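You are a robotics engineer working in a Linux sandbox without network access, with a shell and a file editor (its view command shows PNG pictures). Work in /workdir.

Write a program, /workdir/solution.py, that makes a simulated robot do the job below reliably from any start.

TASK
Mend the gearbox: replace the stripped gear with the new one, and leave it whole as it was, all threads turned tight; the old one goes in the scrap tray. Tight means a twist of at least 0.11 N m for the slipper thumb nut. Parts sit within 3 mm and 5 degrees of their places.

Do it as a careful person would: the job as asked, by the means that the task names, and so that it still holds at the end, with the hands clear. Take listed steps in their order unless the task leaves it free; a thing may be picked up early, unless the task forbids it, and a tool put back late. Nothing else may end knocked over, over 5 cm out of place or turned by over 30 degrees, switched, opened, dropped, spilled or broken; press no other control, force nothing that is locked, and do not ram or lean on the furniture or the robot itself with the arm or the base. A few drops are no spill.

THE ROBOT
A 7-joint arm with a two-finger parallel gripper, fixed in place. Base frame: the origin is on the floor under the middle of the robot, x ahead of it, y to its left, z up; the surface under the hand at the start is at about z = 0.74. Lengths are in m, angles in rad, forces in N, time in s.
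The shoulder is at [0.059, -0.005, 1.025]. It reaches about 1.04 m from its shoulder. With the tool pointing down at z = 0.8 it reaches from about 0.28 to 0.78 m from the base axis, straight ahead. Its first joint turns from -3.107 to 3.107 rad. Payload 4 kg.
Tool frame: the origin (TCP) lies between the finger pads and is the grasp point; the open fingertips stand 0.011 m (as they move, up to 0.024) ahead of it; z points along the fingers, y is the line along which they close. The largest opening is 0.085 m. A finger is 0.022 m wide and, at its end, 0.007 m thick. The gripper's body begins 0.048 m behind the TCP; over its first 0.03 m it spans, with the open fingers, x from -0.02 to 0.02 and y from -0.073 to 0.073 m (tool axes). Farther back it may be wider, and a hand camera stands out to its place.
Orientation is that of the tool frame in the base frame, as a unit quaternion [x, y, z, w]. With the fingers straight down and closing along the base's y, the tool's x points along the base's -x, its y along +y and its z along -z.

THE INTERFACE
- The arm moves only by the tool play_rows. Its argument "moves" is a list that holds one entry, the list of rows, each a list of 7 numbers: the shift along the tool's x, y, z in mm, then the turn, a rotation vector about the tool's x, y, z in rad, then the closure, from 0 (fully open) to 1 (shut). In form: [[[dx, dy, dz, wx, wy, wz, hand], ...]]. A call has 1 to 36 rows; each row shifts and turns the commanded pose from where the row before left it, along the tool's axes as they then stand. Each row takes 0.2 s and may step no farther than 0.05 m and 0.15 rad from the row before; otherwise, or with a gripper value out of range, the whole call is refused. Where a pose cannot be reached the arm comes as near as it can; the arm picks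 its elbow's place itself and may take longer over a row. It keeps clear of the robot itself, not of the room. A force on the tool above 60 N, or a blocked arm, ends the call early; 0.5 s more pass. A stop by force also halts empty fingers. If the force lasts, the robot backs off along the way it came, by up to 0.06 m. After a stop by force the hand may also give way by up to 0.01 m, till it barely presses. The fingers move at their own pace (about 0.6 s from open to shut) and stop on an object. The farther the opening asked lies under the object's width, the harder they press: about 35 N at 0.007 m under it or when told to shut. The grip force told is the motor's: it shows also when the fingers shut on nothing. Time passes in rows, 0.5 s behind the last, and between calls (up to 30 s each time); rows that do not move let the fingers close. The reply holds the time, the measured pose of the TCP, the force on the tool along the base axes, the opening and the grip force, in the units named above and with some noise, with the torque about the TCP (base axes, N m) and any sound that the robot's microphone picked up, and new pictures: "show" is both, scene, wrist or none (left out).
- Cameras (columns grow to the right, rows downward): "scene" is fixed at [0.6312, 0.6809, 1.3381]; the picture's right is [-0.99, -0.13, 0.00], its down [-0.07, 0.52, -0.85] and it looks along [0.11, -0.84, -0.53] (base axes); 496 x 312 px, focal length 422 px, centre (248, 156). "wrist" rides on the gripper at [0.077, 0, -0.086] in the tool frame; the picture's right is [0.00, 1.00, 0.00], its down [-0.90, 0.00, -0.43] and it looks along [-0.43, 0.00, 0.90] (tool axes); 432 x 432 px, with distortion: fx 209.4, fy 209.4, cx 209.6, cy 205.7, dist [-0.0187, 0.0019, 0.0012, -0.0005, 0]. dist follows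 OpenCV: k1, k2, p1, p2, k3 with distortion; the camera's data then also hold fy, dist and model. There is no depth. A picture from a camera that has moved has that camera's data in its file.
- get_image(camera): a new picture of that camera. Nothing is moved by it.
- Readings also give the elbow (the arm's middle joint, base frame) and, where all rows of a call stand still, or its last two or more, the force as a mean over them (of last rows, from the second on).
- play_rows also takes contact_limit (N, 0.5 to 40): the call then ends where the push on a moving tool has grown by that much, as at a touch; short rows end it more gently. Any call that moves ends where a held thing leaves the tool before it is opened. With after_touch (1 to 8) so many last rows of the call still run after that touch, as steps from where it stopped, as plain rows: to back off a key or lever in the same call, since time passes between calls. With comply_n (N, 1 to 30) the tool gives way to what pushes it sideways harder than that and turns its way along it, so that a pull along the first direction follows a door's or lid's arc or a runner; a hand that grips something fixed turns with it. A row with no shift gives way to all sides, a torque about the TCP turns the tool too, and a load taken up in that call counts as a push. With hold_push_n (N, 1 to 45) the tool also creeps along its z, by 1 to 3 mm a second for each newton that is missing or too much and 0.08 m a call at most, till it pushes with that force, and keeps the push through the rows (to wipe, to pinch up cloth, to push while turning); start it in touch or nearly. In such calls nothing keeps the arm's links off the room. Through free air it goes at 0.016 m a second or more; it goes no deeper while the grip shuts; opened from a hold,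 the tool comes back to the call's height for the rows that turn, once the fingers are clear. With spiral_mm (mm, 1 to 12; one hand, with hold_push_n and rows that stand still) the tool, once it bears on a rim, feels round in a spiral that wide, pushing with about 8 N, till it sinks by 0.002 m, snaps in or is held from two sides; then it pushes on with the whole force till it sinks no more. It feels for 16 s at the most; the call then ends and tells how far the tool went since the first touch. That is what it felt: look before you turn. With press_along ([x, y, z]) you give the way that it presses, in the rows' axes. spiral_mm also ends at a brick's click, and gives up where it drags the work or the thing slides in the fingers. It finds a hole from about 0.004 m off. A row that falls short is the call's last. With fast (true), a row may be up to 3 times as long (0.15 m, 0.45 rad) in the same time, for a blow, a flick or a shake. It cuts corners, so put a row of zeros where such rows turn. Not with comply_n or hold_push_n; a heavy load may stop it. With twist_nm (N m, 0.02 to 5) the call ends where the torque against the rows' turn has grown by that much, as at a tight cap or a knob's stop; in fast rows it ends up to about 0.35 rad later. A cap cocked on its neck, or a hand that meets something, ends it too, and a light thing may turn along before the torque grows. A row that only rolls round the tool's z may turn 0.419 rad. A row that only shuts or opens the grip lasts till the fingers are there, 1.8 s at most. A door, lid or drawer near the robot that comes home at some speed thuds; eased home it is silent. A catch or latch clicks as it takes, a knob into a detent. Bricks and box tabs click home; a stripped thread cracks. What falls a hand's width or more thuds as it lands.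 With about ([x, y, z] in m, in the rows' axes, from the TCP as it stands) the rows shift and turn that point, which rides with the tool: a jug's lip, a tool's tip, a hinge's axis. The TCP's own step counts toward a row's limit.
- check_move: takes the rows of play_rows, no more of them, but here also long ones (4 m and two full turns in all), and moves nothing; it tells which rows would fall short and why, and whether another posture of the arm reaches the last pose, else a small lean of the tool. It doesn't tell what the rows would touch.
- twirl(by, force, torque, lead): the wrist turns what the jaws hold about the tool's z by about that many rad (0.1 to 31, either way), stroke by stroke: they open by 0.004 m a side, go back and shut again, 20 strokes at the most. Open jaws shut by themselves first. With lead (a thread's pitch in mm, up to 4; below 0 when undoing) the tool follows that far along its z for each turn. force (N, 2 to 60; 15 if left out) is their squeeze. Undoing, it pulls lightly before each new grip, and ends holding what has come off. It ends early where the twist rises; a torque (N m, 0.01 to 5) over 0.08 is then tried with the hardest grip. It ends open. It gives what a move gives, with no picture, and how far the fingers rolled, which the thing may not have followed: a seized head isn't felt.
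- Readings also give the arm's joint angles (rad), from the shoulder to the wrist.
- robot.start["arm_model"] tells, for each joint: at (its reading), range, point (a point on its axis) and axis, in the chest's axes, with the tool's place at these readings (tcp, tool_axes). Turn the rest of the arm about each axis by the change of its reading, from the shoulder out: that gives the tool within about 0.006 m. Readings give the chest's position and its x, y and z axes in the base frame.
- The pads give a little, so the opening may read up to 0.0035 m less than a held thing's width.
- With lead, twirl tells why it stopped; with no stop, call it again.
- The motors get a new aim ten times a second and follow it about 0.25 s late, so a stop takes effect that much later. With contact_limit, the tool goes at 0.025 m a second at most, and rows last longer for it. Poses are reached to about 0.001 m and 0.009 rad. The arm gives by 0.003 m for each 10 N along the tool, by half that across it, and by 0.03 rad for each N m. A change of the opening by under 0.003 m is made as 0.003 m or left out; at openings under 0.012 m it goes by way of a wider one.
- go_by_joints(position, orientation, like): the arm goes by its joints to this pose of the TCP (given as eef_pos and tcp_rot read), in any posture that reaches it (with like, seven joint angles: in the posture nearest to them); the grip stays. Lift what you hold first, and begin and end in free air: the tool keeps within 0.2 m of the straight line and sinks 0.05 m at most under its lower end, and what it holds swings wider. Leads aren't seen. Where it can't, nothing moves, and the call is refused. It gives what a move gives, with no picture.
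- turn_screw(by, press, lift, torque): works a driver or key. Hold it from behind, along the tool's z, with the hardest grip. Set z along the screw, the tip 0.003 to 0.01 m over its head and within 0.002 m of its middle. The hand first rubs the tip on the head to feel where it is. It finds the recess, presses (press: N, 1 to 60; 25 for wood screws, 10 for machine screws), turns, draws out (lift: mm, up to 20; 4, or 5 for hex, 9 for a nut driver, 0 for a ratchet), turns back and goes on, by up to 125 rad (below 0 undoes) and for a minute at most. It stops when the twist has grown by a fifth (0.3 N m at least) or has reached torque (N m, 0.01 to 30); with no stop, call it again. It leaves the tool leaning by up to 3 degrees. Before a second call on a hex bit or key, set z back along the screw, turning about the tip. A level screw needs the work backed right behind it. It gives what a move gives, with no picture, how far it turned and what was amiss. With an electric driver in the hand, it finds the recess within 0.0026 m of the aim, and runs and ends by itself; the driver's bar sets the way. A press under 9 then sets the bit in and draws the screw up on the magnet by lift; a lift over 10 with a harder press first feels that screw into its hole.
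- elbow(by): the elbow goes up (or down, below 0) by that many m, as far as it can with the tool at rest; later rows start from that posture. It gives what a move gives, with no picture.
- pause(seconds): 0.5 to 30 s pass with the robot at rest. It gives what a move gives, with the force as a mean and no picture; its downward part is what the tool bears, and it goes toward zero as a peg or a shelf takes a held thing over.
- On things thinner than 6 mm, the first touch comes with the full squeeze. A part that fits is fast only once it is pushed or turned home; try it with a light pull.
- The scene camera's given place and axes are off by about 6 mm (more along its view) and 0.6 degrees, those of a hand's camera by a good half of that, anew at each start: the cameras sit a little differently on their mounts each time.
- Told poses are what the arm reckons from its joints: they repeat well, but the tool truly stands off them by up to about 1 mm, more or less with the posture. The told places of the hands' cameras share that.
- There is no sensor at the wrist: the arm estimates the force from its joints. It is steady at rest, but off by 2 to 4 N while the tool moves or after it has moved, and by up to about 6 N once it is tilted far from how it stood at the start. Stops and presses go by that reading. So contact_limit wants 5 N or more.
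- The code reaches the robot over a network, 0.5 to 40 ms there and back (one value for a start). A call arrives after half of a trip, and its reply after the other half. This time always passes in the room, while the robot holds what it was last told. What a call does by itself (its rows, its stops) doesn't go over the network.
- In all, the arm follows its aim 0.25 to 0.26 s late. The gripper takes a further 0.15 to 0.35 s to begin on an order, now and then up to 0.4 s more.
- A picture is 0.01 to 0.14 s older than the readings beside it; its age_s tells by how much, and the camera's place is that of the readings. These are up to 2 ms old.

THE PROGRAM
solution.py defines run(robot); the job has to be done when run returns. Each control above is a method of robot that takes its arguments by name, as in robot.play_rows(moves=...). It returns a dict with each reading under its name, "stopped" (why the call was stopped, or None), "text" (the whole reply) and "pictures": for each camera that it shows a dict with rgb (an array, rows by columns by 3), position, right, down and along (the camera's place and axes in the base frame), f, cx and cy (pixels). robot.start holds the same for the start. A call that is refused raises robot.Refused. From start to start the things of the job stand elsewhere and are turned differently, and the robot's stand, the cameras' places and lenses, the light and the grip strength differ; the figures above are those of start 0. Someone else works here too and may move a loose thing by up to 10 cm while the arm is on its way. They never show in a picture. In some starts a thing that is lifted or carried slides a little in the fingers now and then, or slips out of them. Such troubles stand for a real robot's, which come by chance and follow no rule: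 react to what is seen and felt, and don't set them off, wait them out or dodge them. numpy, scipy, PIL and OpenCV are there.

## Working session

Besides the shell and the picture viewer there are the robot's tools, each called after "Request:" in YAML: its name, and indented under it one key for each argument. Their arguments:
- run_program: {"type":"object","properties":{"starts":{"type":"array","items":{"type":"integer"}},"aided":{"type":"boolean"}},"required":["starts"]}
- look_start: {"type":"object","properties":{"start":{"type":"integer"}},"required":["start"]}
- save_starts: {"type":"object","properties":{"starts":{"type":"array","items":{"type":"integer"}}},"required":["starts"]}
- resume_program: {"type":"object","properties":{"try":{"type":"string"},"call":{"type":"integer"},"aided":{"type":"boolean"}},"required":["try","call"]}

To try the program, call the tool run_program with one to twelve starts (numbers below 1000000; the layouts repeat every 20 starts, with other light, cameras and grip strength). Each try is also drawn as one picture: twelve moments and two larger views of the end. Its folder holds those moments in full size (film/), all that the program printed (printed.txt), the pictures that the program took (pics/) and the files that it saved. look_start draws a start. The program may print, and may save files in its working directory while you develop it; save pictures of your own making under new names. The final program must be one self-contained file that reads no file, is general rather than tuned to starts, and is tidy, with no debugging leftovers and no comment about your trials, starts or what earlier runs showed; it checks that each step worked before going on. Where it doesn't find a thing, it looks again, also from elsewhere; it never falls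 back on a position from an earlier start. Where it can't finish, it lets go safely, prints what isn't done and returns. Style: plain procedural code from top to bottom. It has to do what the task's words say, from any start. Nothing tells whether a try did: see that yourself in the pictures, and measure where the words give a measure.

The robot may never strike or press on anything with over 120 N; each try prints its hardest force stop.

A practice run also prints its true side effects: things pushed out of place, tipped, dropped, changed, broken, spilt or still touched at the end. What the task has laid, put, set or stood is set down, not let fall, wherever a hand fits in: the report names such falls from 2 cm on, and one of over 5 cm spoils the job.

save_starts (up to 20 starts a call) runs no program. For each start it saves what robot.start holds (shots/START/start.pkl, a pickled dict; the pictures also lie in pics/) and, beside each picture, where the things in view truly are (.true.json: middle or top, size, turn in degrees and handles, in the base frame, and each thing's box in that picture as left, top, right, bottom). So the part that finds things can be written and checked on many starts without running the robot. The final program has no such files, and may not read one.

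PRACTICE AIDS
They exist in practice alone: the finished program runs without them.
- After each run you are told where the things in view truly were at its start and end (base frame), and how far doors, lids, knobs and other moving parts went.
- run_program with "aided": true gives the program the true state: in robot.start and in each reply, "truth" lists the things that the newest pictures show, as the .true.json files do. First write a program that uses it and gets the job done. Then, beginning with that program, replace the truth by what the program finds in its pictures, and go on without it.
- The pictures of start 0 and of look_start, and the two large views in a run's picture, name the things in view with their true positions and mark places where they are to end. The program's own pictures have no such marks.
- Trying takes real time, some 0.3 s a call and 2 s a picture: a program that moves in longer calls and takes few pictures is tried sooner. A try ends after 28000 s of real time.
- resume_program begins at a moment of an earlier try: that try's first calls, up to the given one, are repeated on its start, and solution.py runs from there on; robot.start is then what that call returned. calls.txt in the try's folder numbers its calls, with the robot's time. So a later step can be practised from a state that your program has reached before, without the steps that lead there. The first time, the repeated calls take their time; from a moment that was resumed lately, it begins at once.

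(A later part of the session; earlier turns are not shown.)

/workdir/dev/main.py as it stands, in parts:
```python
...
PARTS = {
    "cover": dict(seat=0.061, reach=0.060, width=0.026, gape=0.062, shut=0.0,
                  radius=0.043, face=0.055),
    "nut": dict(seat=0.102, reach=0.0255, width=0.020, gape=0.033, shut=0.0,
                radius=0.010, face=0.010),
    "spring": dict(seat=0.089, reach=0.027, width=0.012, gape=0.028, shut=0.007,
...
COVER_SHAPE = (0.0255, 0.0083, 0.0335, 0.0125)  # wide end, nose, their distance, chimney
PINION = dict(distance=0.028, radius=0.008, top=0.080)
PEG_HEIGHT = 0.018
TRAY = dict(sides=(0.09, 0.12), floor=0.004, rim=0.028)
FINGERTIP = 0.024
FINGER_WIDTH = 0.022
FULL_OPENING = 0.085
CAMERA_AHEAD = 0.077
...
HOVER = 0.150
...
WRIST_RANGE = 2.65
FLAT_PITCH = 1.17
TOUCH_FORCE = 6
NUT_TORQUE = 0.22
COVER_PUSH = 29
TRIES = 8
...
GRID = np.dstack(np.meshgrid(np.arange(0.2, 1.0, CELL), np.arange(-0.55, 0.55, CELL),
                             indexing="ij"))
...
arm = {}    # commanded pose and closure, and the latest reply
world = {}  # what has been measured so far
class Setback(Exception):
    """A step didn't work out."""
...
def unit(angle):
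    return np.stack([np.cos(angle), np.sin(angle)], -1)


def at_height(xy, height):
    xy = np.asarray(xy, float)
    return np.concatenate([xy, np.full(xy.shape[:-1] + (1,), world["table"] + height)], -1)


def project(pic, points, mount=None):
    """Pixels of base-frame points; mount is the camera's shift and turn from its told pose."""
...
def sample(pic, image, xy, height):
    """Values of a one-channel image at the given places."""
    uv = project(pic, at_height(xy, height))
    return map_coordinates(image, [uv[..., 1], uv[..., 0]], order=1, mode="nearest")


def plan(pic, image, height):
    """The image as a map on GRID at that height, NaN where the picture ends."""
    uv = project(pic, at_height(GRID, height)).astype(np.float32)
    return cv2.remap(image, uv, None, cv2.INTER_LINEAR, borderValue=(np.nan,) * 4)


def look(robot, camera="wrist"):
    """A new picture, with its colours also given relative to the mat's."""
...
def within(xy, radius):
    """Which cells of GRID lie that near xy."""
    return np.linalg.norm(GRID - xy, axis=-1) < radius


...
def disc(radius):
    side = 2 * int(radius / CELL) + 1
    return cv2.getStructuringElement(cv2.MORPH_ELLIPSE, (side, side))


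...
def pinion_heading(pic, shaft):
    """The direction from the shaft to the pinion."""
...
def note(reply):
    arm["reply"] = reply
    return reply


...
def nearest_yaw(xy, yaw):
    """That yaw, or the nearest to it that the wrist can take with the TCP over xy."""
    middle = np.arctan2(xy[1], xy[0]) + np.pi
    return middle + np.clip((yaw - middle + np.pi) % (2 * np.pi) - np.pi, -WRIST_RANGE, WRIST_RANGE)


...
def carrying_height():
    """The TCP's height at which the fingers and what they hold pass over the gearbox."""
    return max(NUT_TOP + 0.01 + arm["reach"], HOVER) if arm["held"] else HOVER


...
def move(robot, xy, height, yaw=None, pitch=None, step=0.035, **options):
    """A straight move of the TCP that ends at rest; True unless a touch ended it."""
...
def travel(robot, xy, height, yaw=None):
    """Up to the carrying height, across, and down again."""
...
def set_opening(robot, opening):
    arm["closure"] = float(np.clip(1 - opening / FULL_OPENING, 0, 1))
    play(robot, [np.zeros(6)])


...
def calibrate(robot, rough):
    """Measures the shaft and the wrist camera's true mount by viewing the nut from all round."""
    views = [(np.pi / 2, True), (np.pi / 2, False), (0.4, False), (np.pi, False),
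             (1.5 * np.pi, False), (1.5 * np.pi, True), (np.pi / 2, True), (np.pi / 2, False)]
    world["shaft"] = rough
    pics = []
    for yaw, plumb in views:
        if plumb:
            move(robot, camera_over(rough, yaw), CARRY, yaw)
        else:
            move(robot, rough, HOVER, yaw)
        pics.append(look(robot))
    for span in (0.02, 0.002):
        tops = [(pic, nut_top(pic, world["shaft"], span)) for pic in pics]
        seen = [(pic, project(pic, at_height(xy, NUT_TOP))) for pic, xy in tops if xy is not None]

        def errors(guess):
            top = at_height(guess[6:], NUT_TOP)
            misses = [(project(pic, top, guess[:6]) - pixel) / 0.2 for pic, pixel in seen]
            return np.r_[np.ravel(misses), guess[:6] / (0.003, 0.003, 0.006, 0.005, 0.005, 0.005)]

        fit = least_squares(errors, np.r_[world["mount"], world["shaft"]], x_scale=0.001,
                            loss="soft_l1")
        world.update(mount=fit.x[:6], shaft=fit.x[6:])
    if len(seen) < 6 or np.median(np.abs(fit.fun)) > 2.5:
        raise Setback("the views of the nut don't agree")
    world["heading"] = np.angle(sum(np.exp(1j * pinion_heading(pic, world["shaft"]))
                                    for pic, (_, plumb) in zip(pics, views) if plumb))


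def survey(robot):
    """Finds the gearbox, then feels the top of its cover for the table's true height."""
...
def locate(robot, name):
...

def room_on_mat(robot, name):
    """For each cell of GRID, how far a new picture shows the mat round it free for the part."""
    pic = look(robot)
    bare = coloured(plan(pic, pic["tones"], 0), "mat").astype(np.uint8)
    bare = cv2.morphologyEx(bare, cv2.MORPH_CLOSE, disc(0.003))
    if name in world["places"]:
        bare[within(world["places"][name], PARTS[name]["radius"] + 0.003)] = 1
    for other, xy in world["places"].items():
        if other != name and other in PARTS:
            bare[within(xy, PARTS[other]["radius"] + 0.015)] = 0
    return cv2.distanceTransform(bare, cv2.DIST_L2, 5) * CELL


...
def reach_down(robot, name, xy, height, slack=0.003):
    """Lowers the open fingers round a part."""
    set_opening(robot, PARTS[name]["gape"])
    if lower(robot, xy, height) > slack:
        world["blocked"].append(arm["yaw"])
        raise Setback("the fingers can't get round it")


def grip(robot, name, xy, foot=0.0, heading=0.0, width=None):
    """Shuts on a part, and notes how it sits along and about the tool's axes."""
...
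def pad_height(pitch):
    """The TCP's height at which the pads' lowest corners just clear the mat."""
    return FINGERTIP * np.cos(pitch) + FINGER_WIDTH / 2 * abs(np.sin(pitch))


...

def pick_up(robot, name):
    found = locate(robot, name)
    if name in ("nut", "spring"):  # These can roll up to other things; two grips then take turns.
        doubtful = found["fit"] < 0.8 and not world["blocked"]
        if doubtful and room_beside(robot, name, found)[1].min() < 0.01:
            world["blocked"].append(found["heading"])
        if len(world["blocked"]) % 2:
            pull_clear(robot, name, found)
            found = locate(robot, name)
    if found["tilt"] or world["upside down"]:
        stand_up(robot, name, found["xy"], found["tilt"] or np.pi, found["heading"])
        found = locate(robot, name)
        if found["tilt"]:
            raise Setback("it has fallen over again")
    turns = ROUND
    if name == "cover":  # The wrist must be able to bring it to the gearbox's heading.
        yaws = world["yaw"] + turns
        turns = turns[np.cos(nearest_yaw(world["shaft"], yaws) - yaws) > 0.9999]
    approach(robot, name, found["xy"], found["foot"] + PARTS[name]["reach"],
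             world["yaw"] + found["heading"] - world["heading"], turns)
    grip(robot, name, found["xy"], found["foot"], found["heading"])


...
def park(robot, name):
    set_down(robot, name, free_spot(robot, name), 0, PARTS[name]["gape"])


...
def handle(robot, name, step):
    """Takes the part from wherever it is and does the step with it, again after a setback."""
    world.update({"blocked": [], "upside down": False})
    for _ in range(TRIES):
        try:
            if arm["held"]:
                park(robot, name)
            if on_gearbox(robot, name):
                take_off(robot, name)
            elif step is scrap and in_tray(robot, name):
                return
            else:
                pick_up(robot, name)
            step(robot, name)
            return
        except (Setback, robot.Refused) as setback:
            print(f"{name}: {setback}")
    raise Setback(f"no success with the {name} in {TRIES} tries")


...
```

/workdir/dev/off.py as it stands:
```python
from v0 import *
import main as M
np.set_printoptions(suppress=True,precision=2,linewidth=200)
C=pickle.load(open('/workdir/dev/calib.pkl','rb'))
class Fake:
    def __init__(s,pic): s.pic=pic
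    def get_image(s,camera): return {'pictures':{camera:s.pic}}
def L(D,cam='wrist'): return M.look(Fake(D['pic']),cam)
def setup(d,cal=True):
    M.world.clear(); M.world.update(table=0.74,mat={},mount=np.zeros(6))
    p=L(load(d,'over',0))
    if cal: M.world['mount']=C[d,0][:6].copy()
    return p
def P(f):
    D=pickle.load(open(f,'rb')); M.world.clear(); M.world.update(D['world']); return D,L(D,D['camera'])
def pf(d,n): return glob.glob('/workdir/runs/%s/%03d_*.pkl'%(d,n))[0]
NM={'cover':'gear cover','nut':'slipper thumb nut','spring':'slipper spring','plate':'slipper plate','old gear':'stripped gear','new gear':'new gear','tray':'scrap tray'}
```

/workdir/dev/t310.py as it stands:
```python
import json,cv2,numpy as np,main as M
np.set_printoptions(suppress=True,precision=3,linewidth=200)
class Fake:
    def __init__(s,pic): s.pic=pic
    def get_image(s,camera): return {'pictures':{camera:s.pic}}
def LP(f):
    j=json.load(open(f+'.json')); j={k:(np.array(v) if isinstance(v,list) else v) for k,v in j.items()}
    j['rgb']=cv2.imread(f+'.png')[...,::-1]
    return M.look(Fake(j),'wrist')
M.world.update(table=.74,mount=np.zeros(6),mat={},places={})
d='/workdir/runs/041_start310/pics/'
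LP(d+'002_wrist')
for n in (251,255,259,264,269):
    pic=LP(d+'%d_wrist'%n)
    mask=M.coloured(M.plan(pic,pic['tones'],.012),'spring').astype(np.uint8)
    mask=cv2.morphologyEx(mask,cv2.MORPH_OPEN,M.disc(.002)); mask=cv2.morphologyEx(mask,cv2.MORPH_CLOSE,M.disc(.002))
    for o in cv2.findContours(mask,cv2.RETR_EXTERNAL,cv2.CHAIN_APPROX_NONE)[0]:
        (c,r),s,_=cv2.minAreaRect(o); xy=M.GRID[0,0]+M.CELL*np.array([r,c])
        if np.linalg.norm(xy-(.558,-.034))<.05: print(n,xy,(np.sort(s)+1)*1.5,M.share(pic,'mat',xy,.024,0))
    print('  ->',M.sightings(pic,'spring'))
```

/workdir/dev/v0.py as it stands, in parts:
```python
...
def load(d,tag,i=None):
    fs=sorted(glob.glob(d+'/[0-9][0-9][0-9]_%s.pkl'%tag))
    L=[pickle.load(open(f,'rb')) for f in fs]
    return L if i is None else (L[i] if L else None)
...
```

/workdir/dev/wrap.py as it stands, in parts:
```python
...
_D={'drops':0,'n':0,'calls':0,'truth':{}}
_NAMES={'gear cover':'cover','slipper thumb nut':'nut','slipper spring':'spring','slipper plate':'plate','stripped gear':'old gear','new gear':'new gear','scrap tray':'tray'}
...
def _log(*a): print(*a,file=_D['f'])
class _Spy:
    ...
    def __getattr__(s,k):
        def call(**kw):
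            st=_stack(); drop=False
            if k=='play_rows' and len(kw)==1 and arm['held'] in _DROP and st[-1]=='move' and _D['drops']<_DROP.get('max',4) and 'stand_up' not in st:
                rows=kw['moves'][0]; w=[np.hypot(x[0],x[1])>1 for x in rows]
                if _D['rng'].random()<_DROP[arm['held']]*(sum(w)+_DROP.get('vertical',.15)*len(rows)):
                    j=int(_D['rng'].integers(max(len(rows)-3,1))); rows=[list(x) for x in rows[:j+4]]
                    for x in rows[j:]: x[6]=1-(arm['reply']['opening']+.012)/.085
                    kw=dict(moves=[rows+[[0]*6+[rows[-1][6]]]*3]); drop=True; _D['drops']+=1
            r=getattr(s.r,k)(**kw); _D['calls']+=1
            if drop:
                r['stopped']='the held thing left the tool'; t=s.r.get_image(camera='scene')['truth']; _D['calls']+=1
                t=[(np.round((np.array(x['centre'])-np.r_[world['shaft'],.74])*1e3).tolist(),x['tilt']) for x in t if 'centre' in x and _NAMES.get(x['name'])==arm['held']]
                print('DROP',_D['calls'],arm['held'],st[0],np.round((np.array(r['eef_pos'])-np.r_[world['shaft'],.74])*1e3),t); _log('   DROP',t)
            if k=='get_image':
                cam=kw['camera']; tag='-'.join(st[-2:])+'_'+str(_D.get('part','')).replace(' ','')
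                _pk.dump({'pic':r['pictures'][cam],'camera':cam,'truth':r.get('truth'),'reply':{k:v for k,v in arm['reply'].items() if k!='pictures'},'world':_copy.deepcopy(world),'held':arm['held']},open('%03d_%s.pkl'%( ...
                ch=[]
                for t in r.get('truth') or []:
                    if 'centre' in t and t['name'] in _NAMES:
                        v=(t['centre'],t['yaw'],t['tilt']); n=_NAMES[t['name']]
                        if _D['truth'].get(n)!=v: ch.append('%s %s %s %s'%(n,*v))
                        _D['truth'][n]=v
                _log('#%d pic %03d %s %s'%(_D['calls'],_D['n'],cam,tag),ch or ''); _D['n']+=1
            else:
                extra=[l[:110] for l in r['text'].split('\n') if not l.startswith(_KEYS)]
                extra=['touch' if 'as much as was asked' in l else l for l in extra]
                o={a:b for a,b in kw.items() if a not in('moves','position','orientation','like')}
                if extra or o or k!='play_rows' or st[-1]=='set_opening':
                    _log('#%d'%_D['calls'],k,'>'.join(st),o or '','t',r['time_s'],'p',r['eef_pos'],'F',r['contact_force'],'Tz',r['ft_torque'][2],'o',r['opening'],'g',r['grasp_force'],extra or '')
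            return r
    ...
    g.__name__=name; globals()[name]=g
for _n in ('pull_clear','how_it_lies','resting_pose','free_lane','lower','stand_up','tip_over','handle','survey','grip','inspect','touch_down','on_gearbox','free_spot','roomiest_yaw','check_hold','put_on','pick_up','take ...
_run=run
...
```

```bash
cd /workdir/dev; cat > geo.py <<'E'
import json,cv2,numpy as np,main as M,sys
exec(open('t310.py').read().split("for n in")[0])
def zoom(pic,c,h,half=.09,res=.0004):
    s=np.arange(-half,half,res); X,Y=np.meshgrid(s,s)
    xy=np.dstack([c[0]+X,c[1]-Y])
    uv=M.project(pic,M.at_height(xy,h)).astype(np.float32)
    im=cv2.remap(pic['rgb'],uv,None,cv2.INTER_CUBIC)[...,::-1].clip(0,255).astype(np.uint8).copy()
    for k in np.arange(-.08,.081,.02):
        p=int((k+half)/res); im[p,::6]=(0,255,255); im[::6,p]=(0,255,255)
    return im
if __name__=='__main__':
    ims=[zoom(LP(d+'%03d_wrist'%n),(.59,0),h) for n,h in ((251,.004),(255,.004),(264,.004),(13,.004),(18,.004),(21,.004))]
    cv2.imwrite('../m1.png',np.vstack([np.hstack(ims[:3]),np.hstack(ims[3:])]))
    pic=LP(d+'251_wrist')
    for p in ((.59,-.065),(.62,-.06),(.56,-.06),(.625,-.02),(.552,-.01),(.558,-.038)):
        print(p,[round(float(M.sample(pic,pic['tones'][...,i],np.array([p]),.004)[0]),2) for i in range(3)])
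E
python3 geo.py; cat x9.py; ls
```

```text
(0.59, -0.065) [0.21, -0.24, -0.31]
(0.62, -0.06) [0.22, -0.32, -0.47]
(0.56, -0.06) [0.19, -0.21, -0.1]
(0.625, -0.02) [0.22, -0.32, -0.45]
(0.552, -0.01) [0.18, -0.17, 0.11]
(0.558, -0.038) [0.79, -0.27, -0.88]
_DROP.update({'cover':.006,'nut':.025,'spring':.025,'plate':.015,'old gear':.0,'new gear':.005,'max':2,'seed':12,'vertical':.3})
_gbj=go_by_joints
def go_by_joints(robot,*a):
    if 'regain_pose' in _stack() and _D['rng'].random()<(.8 if arm['pitch'] else .2):
        _D['ref']=_D.get('ref',0)+1; _log('   REFUSED',arm['pitch'],arm['reply']['joint angles']); raise robot.Refused('injected')
    _gbj(robot,*a)
calib.pkl
coverset.pkl
e1.py
e10.py
e11.py
e2.py
e3.py
e4.py
e5.py
e6.py
e7.py
e9.py
geo.py
lg.sh
lib0.py
lies.py
main.py
main_v1.py
main_v2.py
main_v3.py
main_v4.py
mkexp.py
mont.py
off.py
sb.sh
sh.sh
t1.py
t10.py
t11.py
t12.py
t13.py
t14.py
t15.py
t16.py
t17.py
t18.py
t19.py
t2.py
t20.py
t21.pkl
t21.py
t22.py
t23.py
t24.py
t25.py
t26.py
t27.pkl
t27.py
t28.py
t29.pkl
t29.py
t3.py
t30.py
t31.py
t310.py
t32.py
t33.py
t34.py
t35.py
t4.py
t5.py
t6.py
t7.py
t8.py
t9.py
v0.py
v1.py
wrap.py
x1.py
x2.py
x3.py
x4.py
x5.py
x6.py
x7.py
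x8.py
x9.py
```

View /workdir/m1.png

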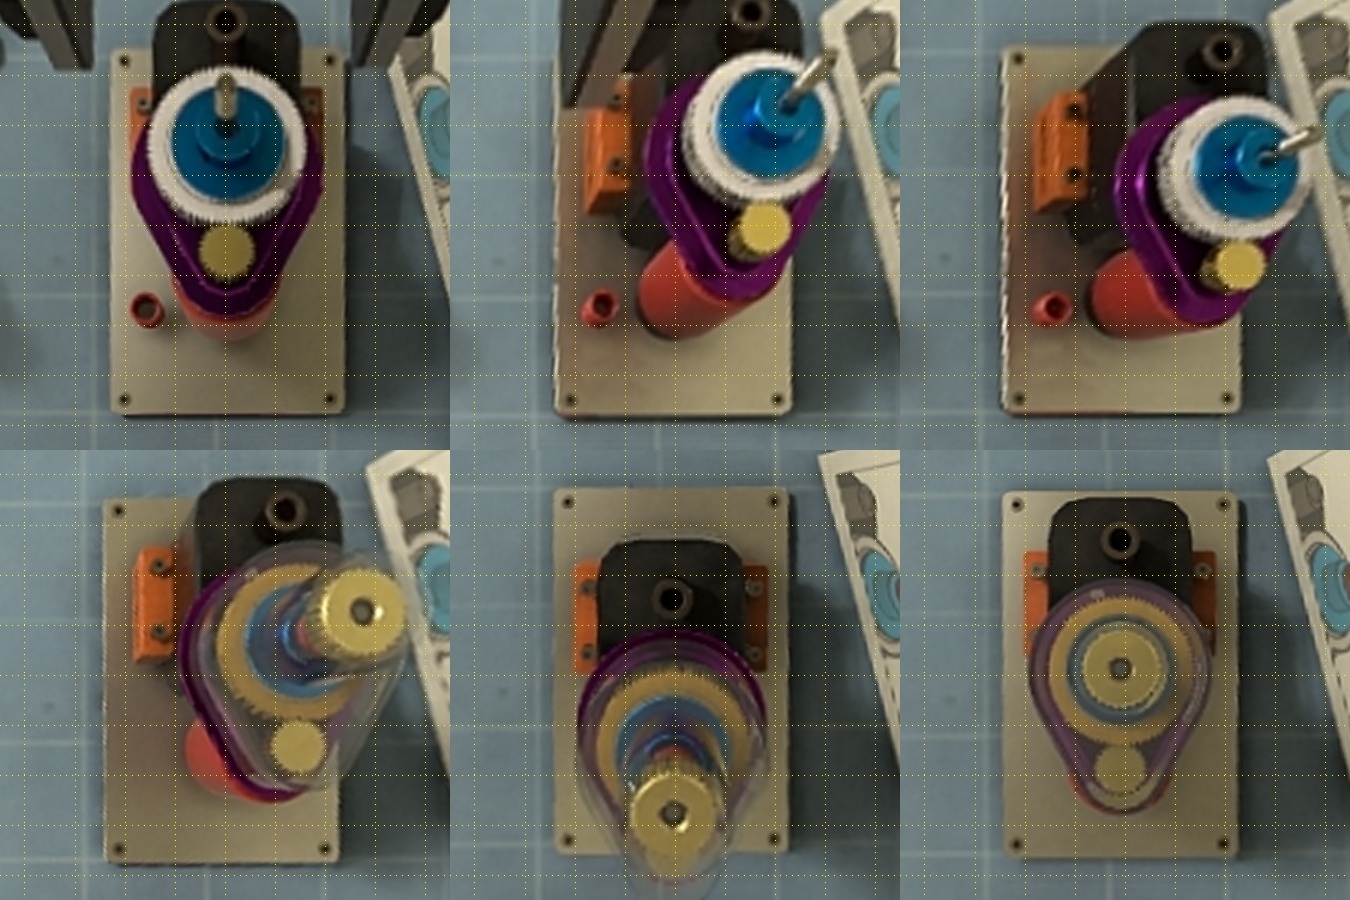

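```bash
cd /workdir/runs; python3 - <<'E'
import glob,re,numpy as np,ast
rows=[]
for f in sorted(glob.glob('*/printed.txt')):
    t=open(f).read()
    for l in t.split('\n'):
        m=re.match(r'DROP (\d+) (.+?) (park|put_on|take_off|scrap|pick_up|withdraw) \[(.*?)\] (.*)',l)
        if m:
            p=np.array(m[4].split(),float); q=ast.literal_eval(m[5])
            rows.append((f.split('/')[0],m[2],m[3],p,q,'mended' in t))
print(len(rows))
seen=set()
for d,n,s,p,q,ok in rows:
    key=(d[4:],n,tuple(p))
    if key in seen: continue
    seen.add(key)
    if not q or (abs(q[0][0][0])<62 and abs(q[0][0][1])<88): print(d,n,s,p.astype(int).tolist(),q,ok)
print(len(seen))
E
```

```text
124
018_start45 plate park [-100, 91, 152] [([-60.0, 58.0, 9.0], 14)] False
018_start48 nut take_off [-1, 0, 150] [([-1.0, 1.0, 112.0], 0)] False
018_start51 nut park [-102, 89, 150] [([-61.0, 54.0, 5.0], 0)] False
027_start143 new gear put_on [-27, 103, 150] [([-38.0, 87.0, 7.0], 169)] False
027_start144 old gear scrap [-8, -100, 184] [([-5.0, -86.0, 7.0], 169)] False
027_start144 old gear scrap [-9, -71, 187] [([-43.0, -77.0, 9.0], 164)] False
027_start147 spring take_off [0, 0, 149] [([-0.0, 0.0, 95.0], 0)] True
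027_start154 spring park [0, 0, 150] [([-1.0, -0.0, 95.0], 0)] False
027_start159 old gear take_off [0, 0, 150] [([-1.0, 1.0, 75.0], 0)] True
028_start144 old gear scrap [-9, -107, 184] [([-10.0, -79.0, 8.0], 14)] True
028_start147 old gear scrap [-10, -109, 185] [([-5.0, -78.0, 9.0], 165)] True
028_start150 new gear put_on [-5, 40, 150] [([-12.0, 81.0, 8.0], 13)] True
028_start154 old gear scrap [0, -1, 185] [([0.0, -0.0, 75.0], 0)] True
028_start154 new gear put_on [0, 0, 150] [([0.0, -0.0, 75.0], 0)] True
029_start162 spring park [0, 0, 149] [([-0.0, 0.0, 95.0], 0)] True
029_start162 plate park [-92, -36, 151] [([-56.0, -38.0, 9.0], 16)] True
029_start168 nut park [-73, -13, 150] [([-50.0, -13.0, 16.0], 89)] False
029_start169 cover put_on [0, 0, 183] [([-5.0, -7.0, 113.0], 23)] True
029_start177 plate park [-31, 24, 150] [([-57.0, 46.0, 10.0], 16)] True
037_start183 cover park [-1, -1, 181] [([0.0, -8.0, 90.0], 0)] True
037_start197 plate park [0, 0, 151] [([-0.0, -0.0, 83.0], 0)] True
037_start197 spring put_on [-1, 0, 150] [([-40.0, -43.0, 12.0], 0)] True
037_start199 nut take_off [0, 0, 149] [([1.0, -0.0, 112.0], 0)] True
038_start179 spring put_on [-1, -3, 150] [([-61.0, 19.0, 6.0], 0)] True
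038_start182 spring park [-88, 110, 149] [([-61.0, 76.0, 6.0], 0)] False
038_start182 spring park [-49, 64, 149] [([-41.0, 54.0, 12.0], 0)] False
038_start191 plate park [0, 1, 152] [([-0.0, 1.0, 83.0], 0)] False
038_start191 spring put_on [0, 0, 150] [([-44.0, 10.0, 12.0], 0)] False
124
```

```bash
cd /workdir/dev; python3 - <<'E'
s=open('main_v4.py').read()
def rep(a,b):
    global s
    assert s.count(a)==1,(a,s.count(a))
    s=s.replace(a,b)
rep('''PINION = dict(distance=0.028, radius=0.008, top=0.080)
''','''PINION = dict(distance=0.028, radius=0.008, top=0.080)
# The gearbox's base plate, and what stands on it as circles: toward the pinion, sideways, radius.
BASE = dict(sides=(0.146, 0.093), top=0.004,
            things=[(0.028, 0, 0.016), (-0.008, 0, 0.023), (-0.028, 0, 0.023)]
            + [(x, y, 0.008) for x in (-0.012, -0.025, -0.038) for y in (-0.029, 0.029)])
''')
rep('''FLAT_PITCH = 1.17
''','''FLAT_PITCH = 1.17
SIDE_PITCH = 0.3
''')
rep('''    world["heading"] = np.angle(sum(np.exp(1j * pinion_heading(pic, world["shaft"]))
                                    for pic, (_, plumb) in zip(pics, views) if plumb))
''','''    world["heading"] = np.angle(sum(np.exp(1j * pinion_heading(pic, world["shaft"]))
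                                    for pic, (_, plumb) in zip(pics, views) if plumb))
    world["sides"] = {yaw: pic for pic, (yaw, plumb) in zip(pics, views) if not plumb}
''')
rep('''def room_on_mat(robot, name):
''','''def on_base(robot, name):
    """Where the gearbox's base plate now shows a part that wasn't there at first, or None."""
    shaft, radius, changes = world["shaft"], PARTS[name]["radius"], []
    for yaw, before in sorted(world["sides"].items()):
        travel(robot, shaft, HOVER, yaw)
        change = np.subtract(*(plan(pic, pic["tones"], BASE["top"] + 0.008)
                               for pic in (look(robot), before)))
        facing = ((shaft - GRID) @ unit(yaw) > 0.015) & ~within(shaft, 0.025)
        changes.append(np.where(facing, np.linalg.norm(change[..., :2], axis=-1), 0))
    changed = np.float32(np.max(changes, axis=0) > 0.2)
    axes = unit(world["heading"] + np.array([0, np.pi / 2]))
    base = (2 * np.abs((GRID - shaft) @ axes.T) < np.add(BASE["sides"], radius)).all(-1)
    fit = base * cv2.filter2D(changed, -1, disc(radius) / disc(radius).sum())
    if fit.max() < 0.5:
        return None
    near = within(GRID.reshape(-1, 2)[np.argmax(fit)], 1.5 * radius)
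    return GRID[near & (changed > 0)].mean(0)


def room_on_mat(robot, name):
''')
rep('''def pick_up(robot, name):
    found = locate(robot, name)
''','''def clear_base(robot, name):
    """Parks the part if it has landed on the base plate; the hand leans away from the gearbox."""
    xy = on_base(robot, name)
    if xy is None:
        return
    axes = unit(world["heading"] + np.array([0, np.pi / 2]))
    things = np.array(BASE["things"])
    offsets = xy - world["shaft"] - things[:, :2] @ axes
    gaps = np.linalg.norm(offsets, axis=1)
    away = np.exp((things[:, 2] - gaps) / 0.008) / gaps @ offsets
    turn = (0, 0.4, -0.4, 0.8, -0.8)[len(world["blocked"]) % 5]
    yaw = nearest_yaw(xy, np.arctan2(away[1], away[0]) + turn)
    travel(robot, xy + 0.04 * unit(yaw), HOVER, yaw)
    move(robot, xy + 0.03 * unit(yaw), 0.08, pitch=SIDE_PITCH)
    reach_down(robot, name, xy + 0.012 * unit(yaw), BASE["top"] + pad_height(SIDE_PITCH))
    set_opening(robot, PARTS[name]["shut"])
    grip(robot, name, xy, BASE["top"], width=max(arm["reply"]["opening"], 0.012))
    move(robot, xy + 0.04 * unit(yaw), 0.08, step=0.008)
    world["blocked"].clear()
    park(robot, name)


def pick_up(robot, name):
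    found = locate(robot, name)
''')
rep('''    for _ in range(TRIES):
''','''    for attempt in range(TRIES):
''')
rep('''            else:
                pick_up(robot, name)
''','''            else:
                if attempt and name in ("nut", "spring", "plate"):
                    clear_base(robot, name)
                pick_up(robot, name)
''')
open('main.py','w').write(s)
w=open('wrap.py').read()
w=w.replace("'world':_copy.deepcopy(world)","'world':_copy.deepcopy({k:v for k,v in world.items() if k!='sides'})").replace("for _n in ('pull_clear',","for _n in ('on_base','clear_base','pull_clear',")
open('wrap.py','w').write(w)
E
cat > y1.py <<'E'

# targeted drops over the base plate
def _tr(robot,name):
    for cam in ('scene','wrist'):
        t=[x for x in robot.r.get_image(camera=cam)['truth'] if 'centre' in x and _NAMES.get(x['name'])==name]; _D['calls']+=1
        if t: return np.round((np.array(t[0]['centre'])-np.r_[world['shaft'],.74])*1e3).astype(int).tolist(),t[0]['tilt']
def _drop(robot,name):
    g=_D['rng']; a=np.pi+g.uniform(-1.3,1.3); r=g.uniform(.008,.05); s=g.choice([-1,1]); sh=world['shaft']
    h=carrying_height(); travel(robot,sh+(r+s*.03)*unit(a),h,world['yaw'])
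    d=Rotation.from_quat(arm['reply']['tcp_rot']).inv().apply([*(-s*g.uniform(5,20)*unit(a)),0]); c=arm['closure']; o=1-(arm['reply']['opening']+.012)/.085
    n=max(int(30/np.linalg.norm(d))-1,0)
    note(robot.r.play_rows(moves=[[[*map(float,d),0,0,0,c]]*n+[[*map(float,d),0,0,0,o]]*3+[[0]*6+[o]]*4])); _D['calls']+=1
    arm.update(held=None,closure=o,position=None); robot.r.pause(seconds=3); _D['calls']+=1
def _nothing(robot,name):
    if _D.pop('todo',0):
        _drop(robot,name); _D['land']=_tr(robot,name); _D['at']=(_D['calls'],_D['n']); _log('   DROP',name,_D['land'])
        raise Setback('DROP %s %s'%(_D['at'],_D['land']))
    park(robot,name)
def _run(robot):
    joints = np.array(robot.start["arm_model"]["point"])
    shoulder, elbow, wrist = joints[1], joints[3], joints[5]
    arm.update(reply=robot.start, closure=0.0, held=None, position=None, yaw=np.pi / 2,
               shoulder=np.array([*joints[0, :2], shoulder[2]]) + robot.start["chest position"],
               length=np.linalg.norm(elbow - shoulder) + np.linalg.norm(wrist - elbow),
               hand=np.linalg.norm(robot.start["arm_model"]["tcp"] - wrist))
    world.update(table=0.74, mount=np.zeros(6), mat={}, places={})
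    globals()['TRIES']=5
    survey(robot); locate(robot,'tray'); handle(robot,'cover',park)
    _pk.dump(world['sides'],open('sides.pk','wb'))
    bad=set()
    for name in _SEQ:
        if name in bad: continue
        _D['todo']=1
        try: handle(robot,name,_nothing)
        except Setback as e:
            print('FAIL',name,_tr(robot,name)); bad.add(name)
            if arm['held']: park(robot,name)
            break
_SEQ=('nut','spring','plate','spring','nut')
E
cat main.py wrap.py y1.py > ../solution.py; python3 -m py_compile ../solution.py
```

```text
(no output)
```

Request:
run_program:
  starts: [220,221,222,223,224,225,226,227,228,229,230,231]
  aided: true

```text
start 220: the program ran to its end; ended at 574 s after 241 calls; force stops 0; side effects: none; picture: runs/042_start220/film.png
truly, at the start (base frame, m): new gear middle [0.725, 0.155, 0.761], turned -90.0 degrees; slipper plate middle [0.74, 0.0, 0.823], turned -90.0 degrees; slipper thumb nut middle [0.74, 0.0, 0.847], turned -90.0 degrees; gear cover middle [0.74, -0.008, 0.828], turned -90.0 degrees; stripped gear middle [0.74, 0.0, 0.815], turned -90.0 degrees; scrap tray top [0.73, -0.185, 0.744], turned -90.0 degrees
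truly, at the end (base frame, m): 
nut: DROP (84, 17) ([-45, 84, 8], 159)
spring: DROP (157, 27) None
spring: the move fell short (out of reach)
spring: the fingers can't get round it
spring: the move fell short (out of reach)
spring: the move fell short (out of reach)
FAIL spring None

start 221: the program ran to its end; ended at 442 s after 158 calls; force stops 0; side effects: none; picture: runs/042_start221/film.png
truly, at the start (base frame, m): new gear middle [0.625, 0.055, 0.761], turned -90.0 degrees; slipper plate middle [0.64, -0.1, 0.823], turned -90.0 degrees; slipper thumb nut middle [0.64, -0.1, 0.847], turned -90.0 degrees; gear cover middle [0.64, -0.108, 0.828], turned -90.0 degrees; stripped gear middle [0.64, -0.1, 0.815], turned -90.0 degrees; scrap tray top [0.63, -0.285, 0.744], turned -90.0 degrees; scrap tray middle [0.63, -0.285, 0.754], turned -90.0 degrees
truly, at the end (base frame, m): new gear middle [0.625, 0.055, 0.761], turned -90.0 degrees; slipper plate middle [0.64, -0.1, 0.823], turned -90.0 degrees; slipper spring middle [0.639, -0.101, 0.835], turned -88.0 degrees; slipper thumb nut middle [0.565, -0.183, 0.75], turned 110.0 degrees; gear cover middle [0.505, -0.122, 0.767], turned -90.0 degrees; stripped gear middle [0.64, -0.1, 0.815], turned -89.0 degrees; scrap tray top [0.63, -0.285, 0.744], turned -90.0 degrees; scrap tray middle [0.63, -0.285, 0.754], turned -90.0 degrees; leaflet middle [0.929, -0.209, 0.873], turned -97.0 degrees
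nut: DROP (84, 17) ([-75, -83, 10], 90)
nut: the fingers can't get round it
nut: the fingers can't get round it
nut: the move fell short (stopped in row 5: the arm was blocked (hand on something outside); the commanded pose is now the measured one)
nut: the fingers can't get round it
FAIL nut ([-75, -83, 10], 90)

start 222: the program ran to its end; ended at 497 s after 179 calls; force stops 0; side effects: none; picture: runs/042_start222/film.png
truly, at the start (base frame, m): new gear middle [0.575, 0.055, 0.761], turned -90.0 degrees; slipper plate middle [0.59, -0.1, 0.823], turned -90.0 degrees; slipper thumb nut middle [0.59, -0.1, 0.847], turned -90.0 degrees; gear cover middle [0.59, -0.108, 0.828], turned -90.0 degrees; stripped gear middle [0.59, -0.1, 0.815], turned -90.0 degrees; scrap tray top [0.58, -0.285, 0.744], turned -90.0 degrees
truly, at the end (base frame, m): new gear middle [0.575, 0.055, 0.761], turned -90.0 degrees; slipper plate middle [0.59, -0.1, 0.823], turned -170.0 degrees; slipper spring middle [0.59, -0.1, 0.835], turned 170.0 degrees; slipper thumb nut middle [0.513, -0.081, 0.745], turned 135.0 degrees; gear cover middle [0.457, -0.135, 0.767], turned -90.0 degrees; stripped gear middle [0.59, -0.1, 0.815], turned -170.0 degrees; scrap tray top [0.58, -0.285, 0.744], turned -90.0 degrees; scrap tray middle [0.58, -0.285, 0.754], turned -90.0 degrees; leaflet middle [0.837, -0.196, 0.873], turned -97.0 degrees
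nut: DROP (84, 17) ([-77, 19, 5], 0)
nut: the fingers can't get round it
nut: the fingers can't get round it
nut: the fingers can't get round it
nut: the fingers can't get round it
FAIL nut ([-77, 19, 5], 0)

start 223: the program ran to its end; ended at 1622 s after 903 calls; force stops 0; side effects: none; picture: runs/042_start223/film.png
truly, at the start (base frame, m): new gear middle [0.725, 0.105, 0.761], turned -90.0 degrees; slipper plate middle [0.74, -0.05, 0.823], turned -90.0 degrees; slipper thumb nut middle [0.74, -0.05, 0.847], turned -90.0 degrees; gear cover middle [0.74, -0.058, 0.828], turned -90.0 degrees; stripped gear middle [0.74, -0.05, 0.815], turned -90.0 degrees; scrap tray top [0.73, -0.235, 0.744], turned -90.0 degrees
truly, at the end (base frame, m): new gear middle [0.725, 0.105, 0.761], turned -90.0 degrees; slipper plate middle [0.575, 0.049, 0.745], turned -142.0 degrees; slipper spring middle [0.675, 0.01, 0.746], turned -101.0 degrees; slipper thumb nut middle [0.647, 0.048, 0.745], turned 20.0 degrees; gear cover middle [0.605, -0.048, 0.767], turned -90.0 degrees; stripped gear middle [0.74, -0.05, 0.815], turned -90.0 degrees; scrap tray top [0.73, -0.235, 0.744], turned -90.0 degrees; scrap tray middle [0.73, -0.235, 0.754], turned -90.0 degrees; leaflet middle [0.99, 0.05, 0.873], turned -94.0 degrees
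nut: DROP (84, 17) ([-63, -21, 5], 180)
nut: the fingers didn't get hold of it
spring: DROP (181, 32) ([-32, -30, 12], 0)
plate: DROP (254, 42) ([-83, 29, 6], 180)
plate: the plate wasn't found
plate: it isn't in the fingers
spring: DROP (817, 185) ([-65, 60, 6], 180)
spring: the fingers can't get round it
spring: the move fell short (out of reach)
spring: the fingers can't get round it
spring: the move fell short (out of reach)
FAIL spring ([-65, 60, 6], 180)

start 224: the program ran to its end; ended at 463 s after 166 calls; force stops 0; side effects: none; picture: runs/042_start224/film.png
truly, at the start (base frame, m): new gear middle [0.725, 0.155, 0.761], turned -90.0 degrees; slipper plate middle [0.74, 0.0, 0.823], turned -90.0 degrees; slipper thumb nut middle [0.74, 0.0, 0.847], turned -90.0 degrees; gear cover middle [0.74, -0.008, 0.828], turned -90.0 degrees; stripped gear middle [0.74, 0.0, 0.815], turned -90.0 degrees; scrap tray top [0.73, -0.185, 0.744], turned -90.0 degrees
truly, at the end (base frame, m): new gear middle [0.725, 0.155, 0.761], turned -90.0 degrees; slipper plate middle [0.74, 0.0, 0.823], turned -90.0 degrees; slipper spring middle [0.74, 0.0, 0.835], turned -90.0 degrees; slipper thumb nut middle [0.677, -0.05, 0.745], turned 135.0 degrees; gear cover middle [0.604, -0.013, 0.767], turned -90.0 degrees; stripped gear middle [0.74, 0.0, 0.815], turned -90.0 degrees; scrap tray top [0.73, -0.185, 0.744], turned -90.0 degrees; scrap tray middle [0.73, -0.185, 0.754], turned -90.0 degrees; leaflet middle [1.001, -0.056, 0.873], turned -102.0 degrees
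nut: DROP (84, 17) ([-63, -50, 5], 0)
nut: the move fell short (out of reach)
nut: the move fell short (out of reach)
nut: the fingers can't get round it
nut: the move fell short (out of reach)
FAIL nut ([-63, -50, 5], 0)

start 225: the program ran to its end; ended at 508 s after 188 calls; force stops 0; side effects: none; picture: runs/042_start225/film.png
truly, at the start (base frame, m): new gear middle [0.625, 0.105, 0.761], turned -90.0 degrees; slipper plate middle [0.64, -0.05, 0.823], turned -90.0 degrees; slipper thumb nut middle [0.64, -0.05, 0.847], turned -90.0 degrees; gear cover middle [0.64, -0.058, 0.828], turned -90.0 degrees; stripped gear middle [0.64, -0.05, 0.815], turned -90.0 degrees; scrap tray top [0.63, -0.235, 0.744], turned -90.0 degrees
truly, at the end (base frame, m): slipper plate middle [0.64, -0.05, 0.823], turned -90.0 degrees; slipper spring middle [0.64, -0.05, 0.835], turned -90.0 degrees; slipper thumb nut middle [0.578, 0.031, 0.75], turned 129.0 degrees; gear cover middle [0.509, -0.023, 0.767], turned -90.0 degrees; stripped gear middle [0.64, -0.05, 0.815], turned -90.0 degrees; scrap tray top [0.63, -0.235, 0.744], turned -90.0 degrees; scrap tray middle [0.63, -0.235, 0.754], turned -90.0 degrees; leaflet middle [0.904, -0.113, 0.873], turned -85.0 degrees
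nut: DROP (84, 17) ([-38, -16, 16], 90)
nut: it isn't in the fingers
nut: the fingers can't get round it
nut: the fingers can't get round it
nut: the fingers can't get round it
FAIL nut ([-62, 81, 10], 90)

start 226: the program ran to its end; ended at 488 s after 179 calls; force stops 0; side effects: gb spur worn is still touched; picture: runs/042_start226/film.png
truly, at the start (base frame, m): new gear middle [0.575, 0.205, 0.761], turned -90.0 degrees; slipper plate middle [0.59, 0.05, 0.823], turned -90.0 degrees; slipper spring middle [0.59, 0.05, 0.835], turned -90.0 degrees; slipper thumb nut middle [0.59, 0.05, 0.847], turned -90.0 degrees; gear cover middle [0.59, 0.042, 0.828], turned -90.0 degrees; stripped gear middle [0.59, 0.05, 0.815], turned -90.0 degrees; scrap tray top [0.58, -0.135, 0.744], turned -90.0 degrees; scrap tray middle [0.58, -0.135, 0.754], turned -90.0 degrees
truly, at the end (base frame, m): new gear middle [0.575, 0.205, 0.761], turned -90.0 degrees; slipper plate middle [0.59, 0.05, 0.825], turned -123.0 degrees; slipper spring middle [0.591, 0.049, 0.837], turned -117.0 degrees; slipper thumb nut middle [0.411, 0.106, 0.745], turned 176.0 degrees; gear cover middle [0.457, 0.021, 0.767], turned -90.0 degrees; stripped gear middle [0.59, 0.05, 0.816], turned -120.0 degrees; scrap tray top [0.58, -0.135, 0.744], turned -90.0 degrees; scrap tray middle [0.58, -0.135, 0.754], turned -90.0 degrees; leaflet middle [0.89, 0.154, 0.873], turned -97.0 degrees
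nut: DROP (84, 17) ([-179, 57, 5], 0)
nut: the fingers can't get round it
nut: the fingers can't get round it
nut: the fingers can't get round it
nut: the fingers can't get round it
FAIL nut ([-179, 57, 5], 0)

start 227: the program ran to its end; ended at 466 s after 170 calls; force stops 0; side effects: none; picture: runs/042_start227/film.png
truly, at the start (base frame, m): new gear middle [0.675, 0.155, 0.761], turned -90.0 degrees; slipper plate middle [0.69, 0.0, 0.823], turned -90.0 degrees; slipper thumb nut middle [0.69, 0.0, 0.847], turned -90.0 degrees; gear cover middle [0.69, -0.008, 0.828], turned -90.0 degrees; stripped gear middle [0.69, 0.0, 0.815], turned -90.0 degrees; scrap tray top [0.68, -0.185, 0.744], turned -90.0 degrees; scrap tray middle [0.68, -0.185, 0.754], turned -90.0 degrees
truly, at the end (base frame, m): new gear middle [0.675, 0.155, 0.761], turned -90.0 degrees; slipper plate middle [0.69, 0.0, 0.823], turned -90.0 degrees; slipper spring middle [0.69, 0.0, 0.835], turned -90.0 degrees; slipper thumb nut middle [0.577, 0.009, 0.745], turned 142.0 degrees; gear cover middle [0.566, -0.061, 0.767], turned -90.0 degrees; stripped gear middle [0.69, 0.0, 0.815], turned -90.0 degrees; scrap tray top [0.68, -0.185, 0.744], turned -90.0 degrees; scrap tray middle [0.68, -0.185, 0.754], turned -90.0 degrees; leaflet middle [0.866, 0.111, 0.873], turned -86.0 degrees
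nut: DROP (88, 18) ([-113, 10, 5], 0)
nut: the move fell short (out of reach)
nut: the move fell short (out of reach)
nut: the fingers can't get round it
nut: the move fell short (out of reach)
FAIL nut ([-113, 10, 5], 0)

start 228: the program ran to its end; ended at 464 s after 169 calls; force stops 0; side effects: none; picture: runs/042_start228/film.png
truly, at the start (base frame, m): new gear middle [0.725, 0.205, 0.761], turned -90.0 degrees; slipper plate middle [0.74, 0.05, 0.823], turned -90.0 degrees; slipper thumb nut middle [0.74, 0.05, 0.847], turned -90.0 degrees; gear cover middle [0.74, 0.042, 0.828], turned -90.0 degrees; stripped gear middle [0.74, 0.05, 0.815], turned -90.0 degrees; scrap tray top [0.635, 0.083, 0.744], turned -84.0 degrees
truly, at the end (base frame, m): 
nut: DROP (78, 16) ([-37, -8, 11], 180)
nut: the fingers can't get round it
nut: the fingers can't get round it
nut: the fingers can't get round it
nut: the fingers can't get round it
FAIL nut None

start 229: the program ran to its end; ended at 462 s after 166 calls; force stops 0; side effects: none; picture: runs/042_start229/film.png
truly, at the start (base frame, m): new gear middle [0.725, 0.105, 0.761], turned -90.0 degrees; slipper plate middle [0.74, -0.05, 0.823], turned -90.0 degrees; slipper thumb nut middle [0.74, -0.05, 0.847], turned -90.0 degrees; gear cover middle [0.74, -0.058, 0.828], turned -90.0 degrees; stripped gear middle [0.74, -0.05, 0.815], turned -90.0 degrees; scrap tray top [0.73, -0.235, 0.744], turned -90.0 degrees
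truly, at the end (base frame, m): new gear middle [0.725, 0.105, 0.761], turned -90.0 degrees; slipper plate middle [0.74, -0.05, 0.823], turned -90.0 degrees; slipper spring middle [0.74, -0.05, 0.835], turned -90.0 degrees; gear cover middle [0.606, -0.038, 0.767], turned -90.0 degrees; stripped gear middle [0.74, -0.05, 0.815], turned -90.0 degrees; scrap tray top [0.73, -0.235, 0.744], turned -90.0 degrees; scrap tray middle [0.73, -0.235, 0.754], turned -90.0 degrees; leaflet middle [0.97, 0.008, 0.873], turned -69.0 degrees
nut: DROP (84, 17) ([-351, -549, 10], 90)
nut: the move fell short (out of reach)
nut: the move fell short (stopped in row 2: the held thing left the tool; the commanded pose is now the measured one)
nut: the move fell short (out of reach)
nut: the move fell short (out of reach)
FAIL nut ([-351, -549, 10], 90)

start 230: the program ran to its end; ended at 436 s after 156 calls; force stops 2, the hardest at 60 N; side effects: gb spur worn is still touched; picture: runs/042_start230/film.png
truly, at the start (base frame, m): new gear middle [0.575, 0.155, 0.761], turned -90.0 degrees; slipper plate middle [0.59, 0.0, 0.823], turned -90.0 degrees; slipper thumb nut middle [0.59, 0.0, 0.847], turned -90.0 degrees; gear cover middle [0.59, -0.008, 0.828], turned -90.0 degrees; stripped gear middle [0.59, 0.0, 0.815], turned -90.0 degrees; scrap tray top [0.58, -0.185, 0.744], turned -90.0 degrees; scrap tray middle [0.58, -0.185, 0.754], turned -90.0 degrees
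truly, at the end (base frame, m): new gear middle [0.575, 0.155, 0.761], turned -90.0 degrees; slipper plate middle [0.59, 0.0, 0.825], turned -86.0 degrees; slipper spring middle [0.589, 0.0, 0.837], turned -85.0 degrees; slipper thumb nut middle [0.49, 0.008, 0.745], turned 90.0 degrees; gear cover middle [0.455, -0.023, 0.767], turned -90.0 degrees; stripped gear middle [0.59, 0.0, 0.816], turned -86.0 degrees; scrap tray top [0.58, -0.185, 0.744], turned -90.0 degrees; scrap tray middle [0.58, -0.185, 0.754], turned -90.0 degrees; leaflet middle [0.797, -0.091, 0.873], turned -75.0 degrees
nut: DROP (84, 17) ([-99, 8, 5], 0)
nut: the fingers can't get round it
nut: the fingers can't get round it
nut: the move fell short (stopped in row 5: the arm was blocked (hand on something outside); the commanded pose is now the measured one)
nut: the fingers can't get round it
FAIL nut ([-99, 8, 5], 0)

start 231: the program ran to its end; ended at 501 s after 182 calls; force stops 0; side effects: none; picture: runs/042_start231/film.png
truly, at the start (base frame, m): new gear middle [0.575, 0.055, 0.761], turned -90.0 degrees; slipper plate middle [0.59, -0.1, 0.823], turned -90.0 degrees; slipper thumb nut middle [0.59, -0.1, 0.847], turned -90.0 degrees; gear cover middle [0.59, -0.108, 0.828], turned -90.0 degrees; stripped gear middle [0.59, -0.1, 0.815], turned -90.0 degrees; scrap tray top [0.58, -0.285, 0.744], turned -90.0 degrees; scrap tray middle [0.58, -0.285, 0.754], turned -90.0 degrees; leaflet middle [0.841, -0.131, 0.873], turned -109.0 degrees
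truly, at the end (base frame, m): new gear middle [0.575, 0.055, 0.761], turned -90.0 degrees; slipper plate middle [0.59, -0.1, 0.823], turned -90.0 degrees; slipper spring middle [0.59, -0.1, 0.835], turned -90.0 degrees; slipper thumb nut middle [0.556, -0.056, 0.773], turned -16.0 degrees; gear cover middle [0.457, -0.128, 0.767], turned -90.0 degrees; stripped gear middle [0.59, -0.1, 0.815], turned -90.0 degrees; scrap tray top [0.58, -0.285, 0.744], turned -90.0 degrees; scrap tray middle [0.58, -0.285, 0.754], turned -90.0 degrees; leaflet middle [0.841, -0.131, 0.873], turned -109.0 degrees
nut: DROP (84, 17) ([-35, 39, 33], 0)
nut: the fingers didn't get hold of it
nut: the fingers didn't get hold of it
nut: the fingers didn't get hold of it
nut: the fingers didn't get hold of it
FAIL nut ([-34, 44, 33], 5)
```

```bash
cd /workdir/dev; cp main_v4.py ../solution.py; grep -h "on_base\|DROP\|survey" ../runs/042_start222/log.txt ../runs/042_start230/log.txt | grep -v "^#" | head; cat > t36.py <<'E'
from off import *
import cv2,sys
def zoom(pic,img,c,h,half=.1,res=.0008):
    s=np.arange(-half,half,res); X,Y=np.meshgrid(s,s)
    uv=M.project(pic,M.at_height(np.dstack([c[0]+X,c[1]-Y]),h)).astype(np.float32)
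    return cv2.remap(img,uv,None,cv2.INTER_LINEAR)
rows=[]
for d,n in (('042_start222',17),('042_start225',17),('042_start231',17)):
    S=pickle.load(open('../runs/%s/sides.pk'%d,'rb')); a=[];b=[]
    for i,(yaw,before) in enumerate(sorted(S.items())):
        D,pic=P(pf(d,n+1+i)); c=M.world['shaft']
        print(pf(d,n+1+i)[-30:],(pic['position']-before['position'])*1e3)
        a.append(zoom(pic,pic['rgb'],c,.012)[...,::-1])
        ch=zoom(pic,pic['tones'],c,.012)-zoom(before,before['tones'],c,.012)
        b.append(np.dstack([np.linalg.norm(ch[...,:2],axis=-1)*500]*2+[np.abs(ch[...,2])*300]))
    rows.append(np.hstack([x for p in zip(a,b) for x in p][:6]))
cv2.imwrite('../m1.png',np.vstack(rows).clip(0,255).astype(np.uint8))
E
python3 t36.py
```

```text
   survey {'table': np.float64(740.0), 'mount': array([ 4.7 ,  1.52, -4.52,  0.23,  1.37,  1.69]), 'shaft': array([ 590.05, -100.38])} -89.88696936861282
   DROP nut ([-77, 19, 5], 0)
    on_base [ 593.4 -129.9]
    on_base [ 591.9 -129.5]
    on_base [ 598.8 -129. ]
    on_base [ 593.4 -130.1]
   survey {'table': np.float64(739.6), 'mount': array([-0.36,  1.09,  1.64, -1.63,  0.03,  1.77]), 'shaft': array([589.27,   0.06])} -90.60267764125781
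   DROP nut ([-99, 8, 5], 0)
    on_base [584.9 -28.8]
    on_base [588.6 -29.2]
018_clear_base-on_base_nut.pkl [-4.6  2.9 -0.3]
019_clear_base-on_base_nut.pkl [-4.4  1.8  0. ]
020_clear_base-on_base_nut.pkl [-3.5  1.9  0.5]
021_clear_base-on_base_nut.pkl [-3.8  1.3 -0.2]
018_clear_base-on_base_nut.pkl [ 0.4  4.3 -0.4]
019_clear_base-on_base_nut.pkl [ 2.1  5.2 -0.3]
020_clear_base-on_base_nut.pkl [ 0.4  5.1 -0.3]
021_clear_base-on_base_nut.pkl [ 0.   4.8 -0.8]
018_clear_base-on_base_nut.pkl [ 0.7  2.2 -0.6]
019_clear_base-on_base_nut.pkl [-0.1  2.1 -0.5]
020_clear_base-on_base_nut.pkl [-0.4  1.6 -0.8]
021_clear_base-on_base_nut.pkl [-0.1  1.6 -1.3]
```

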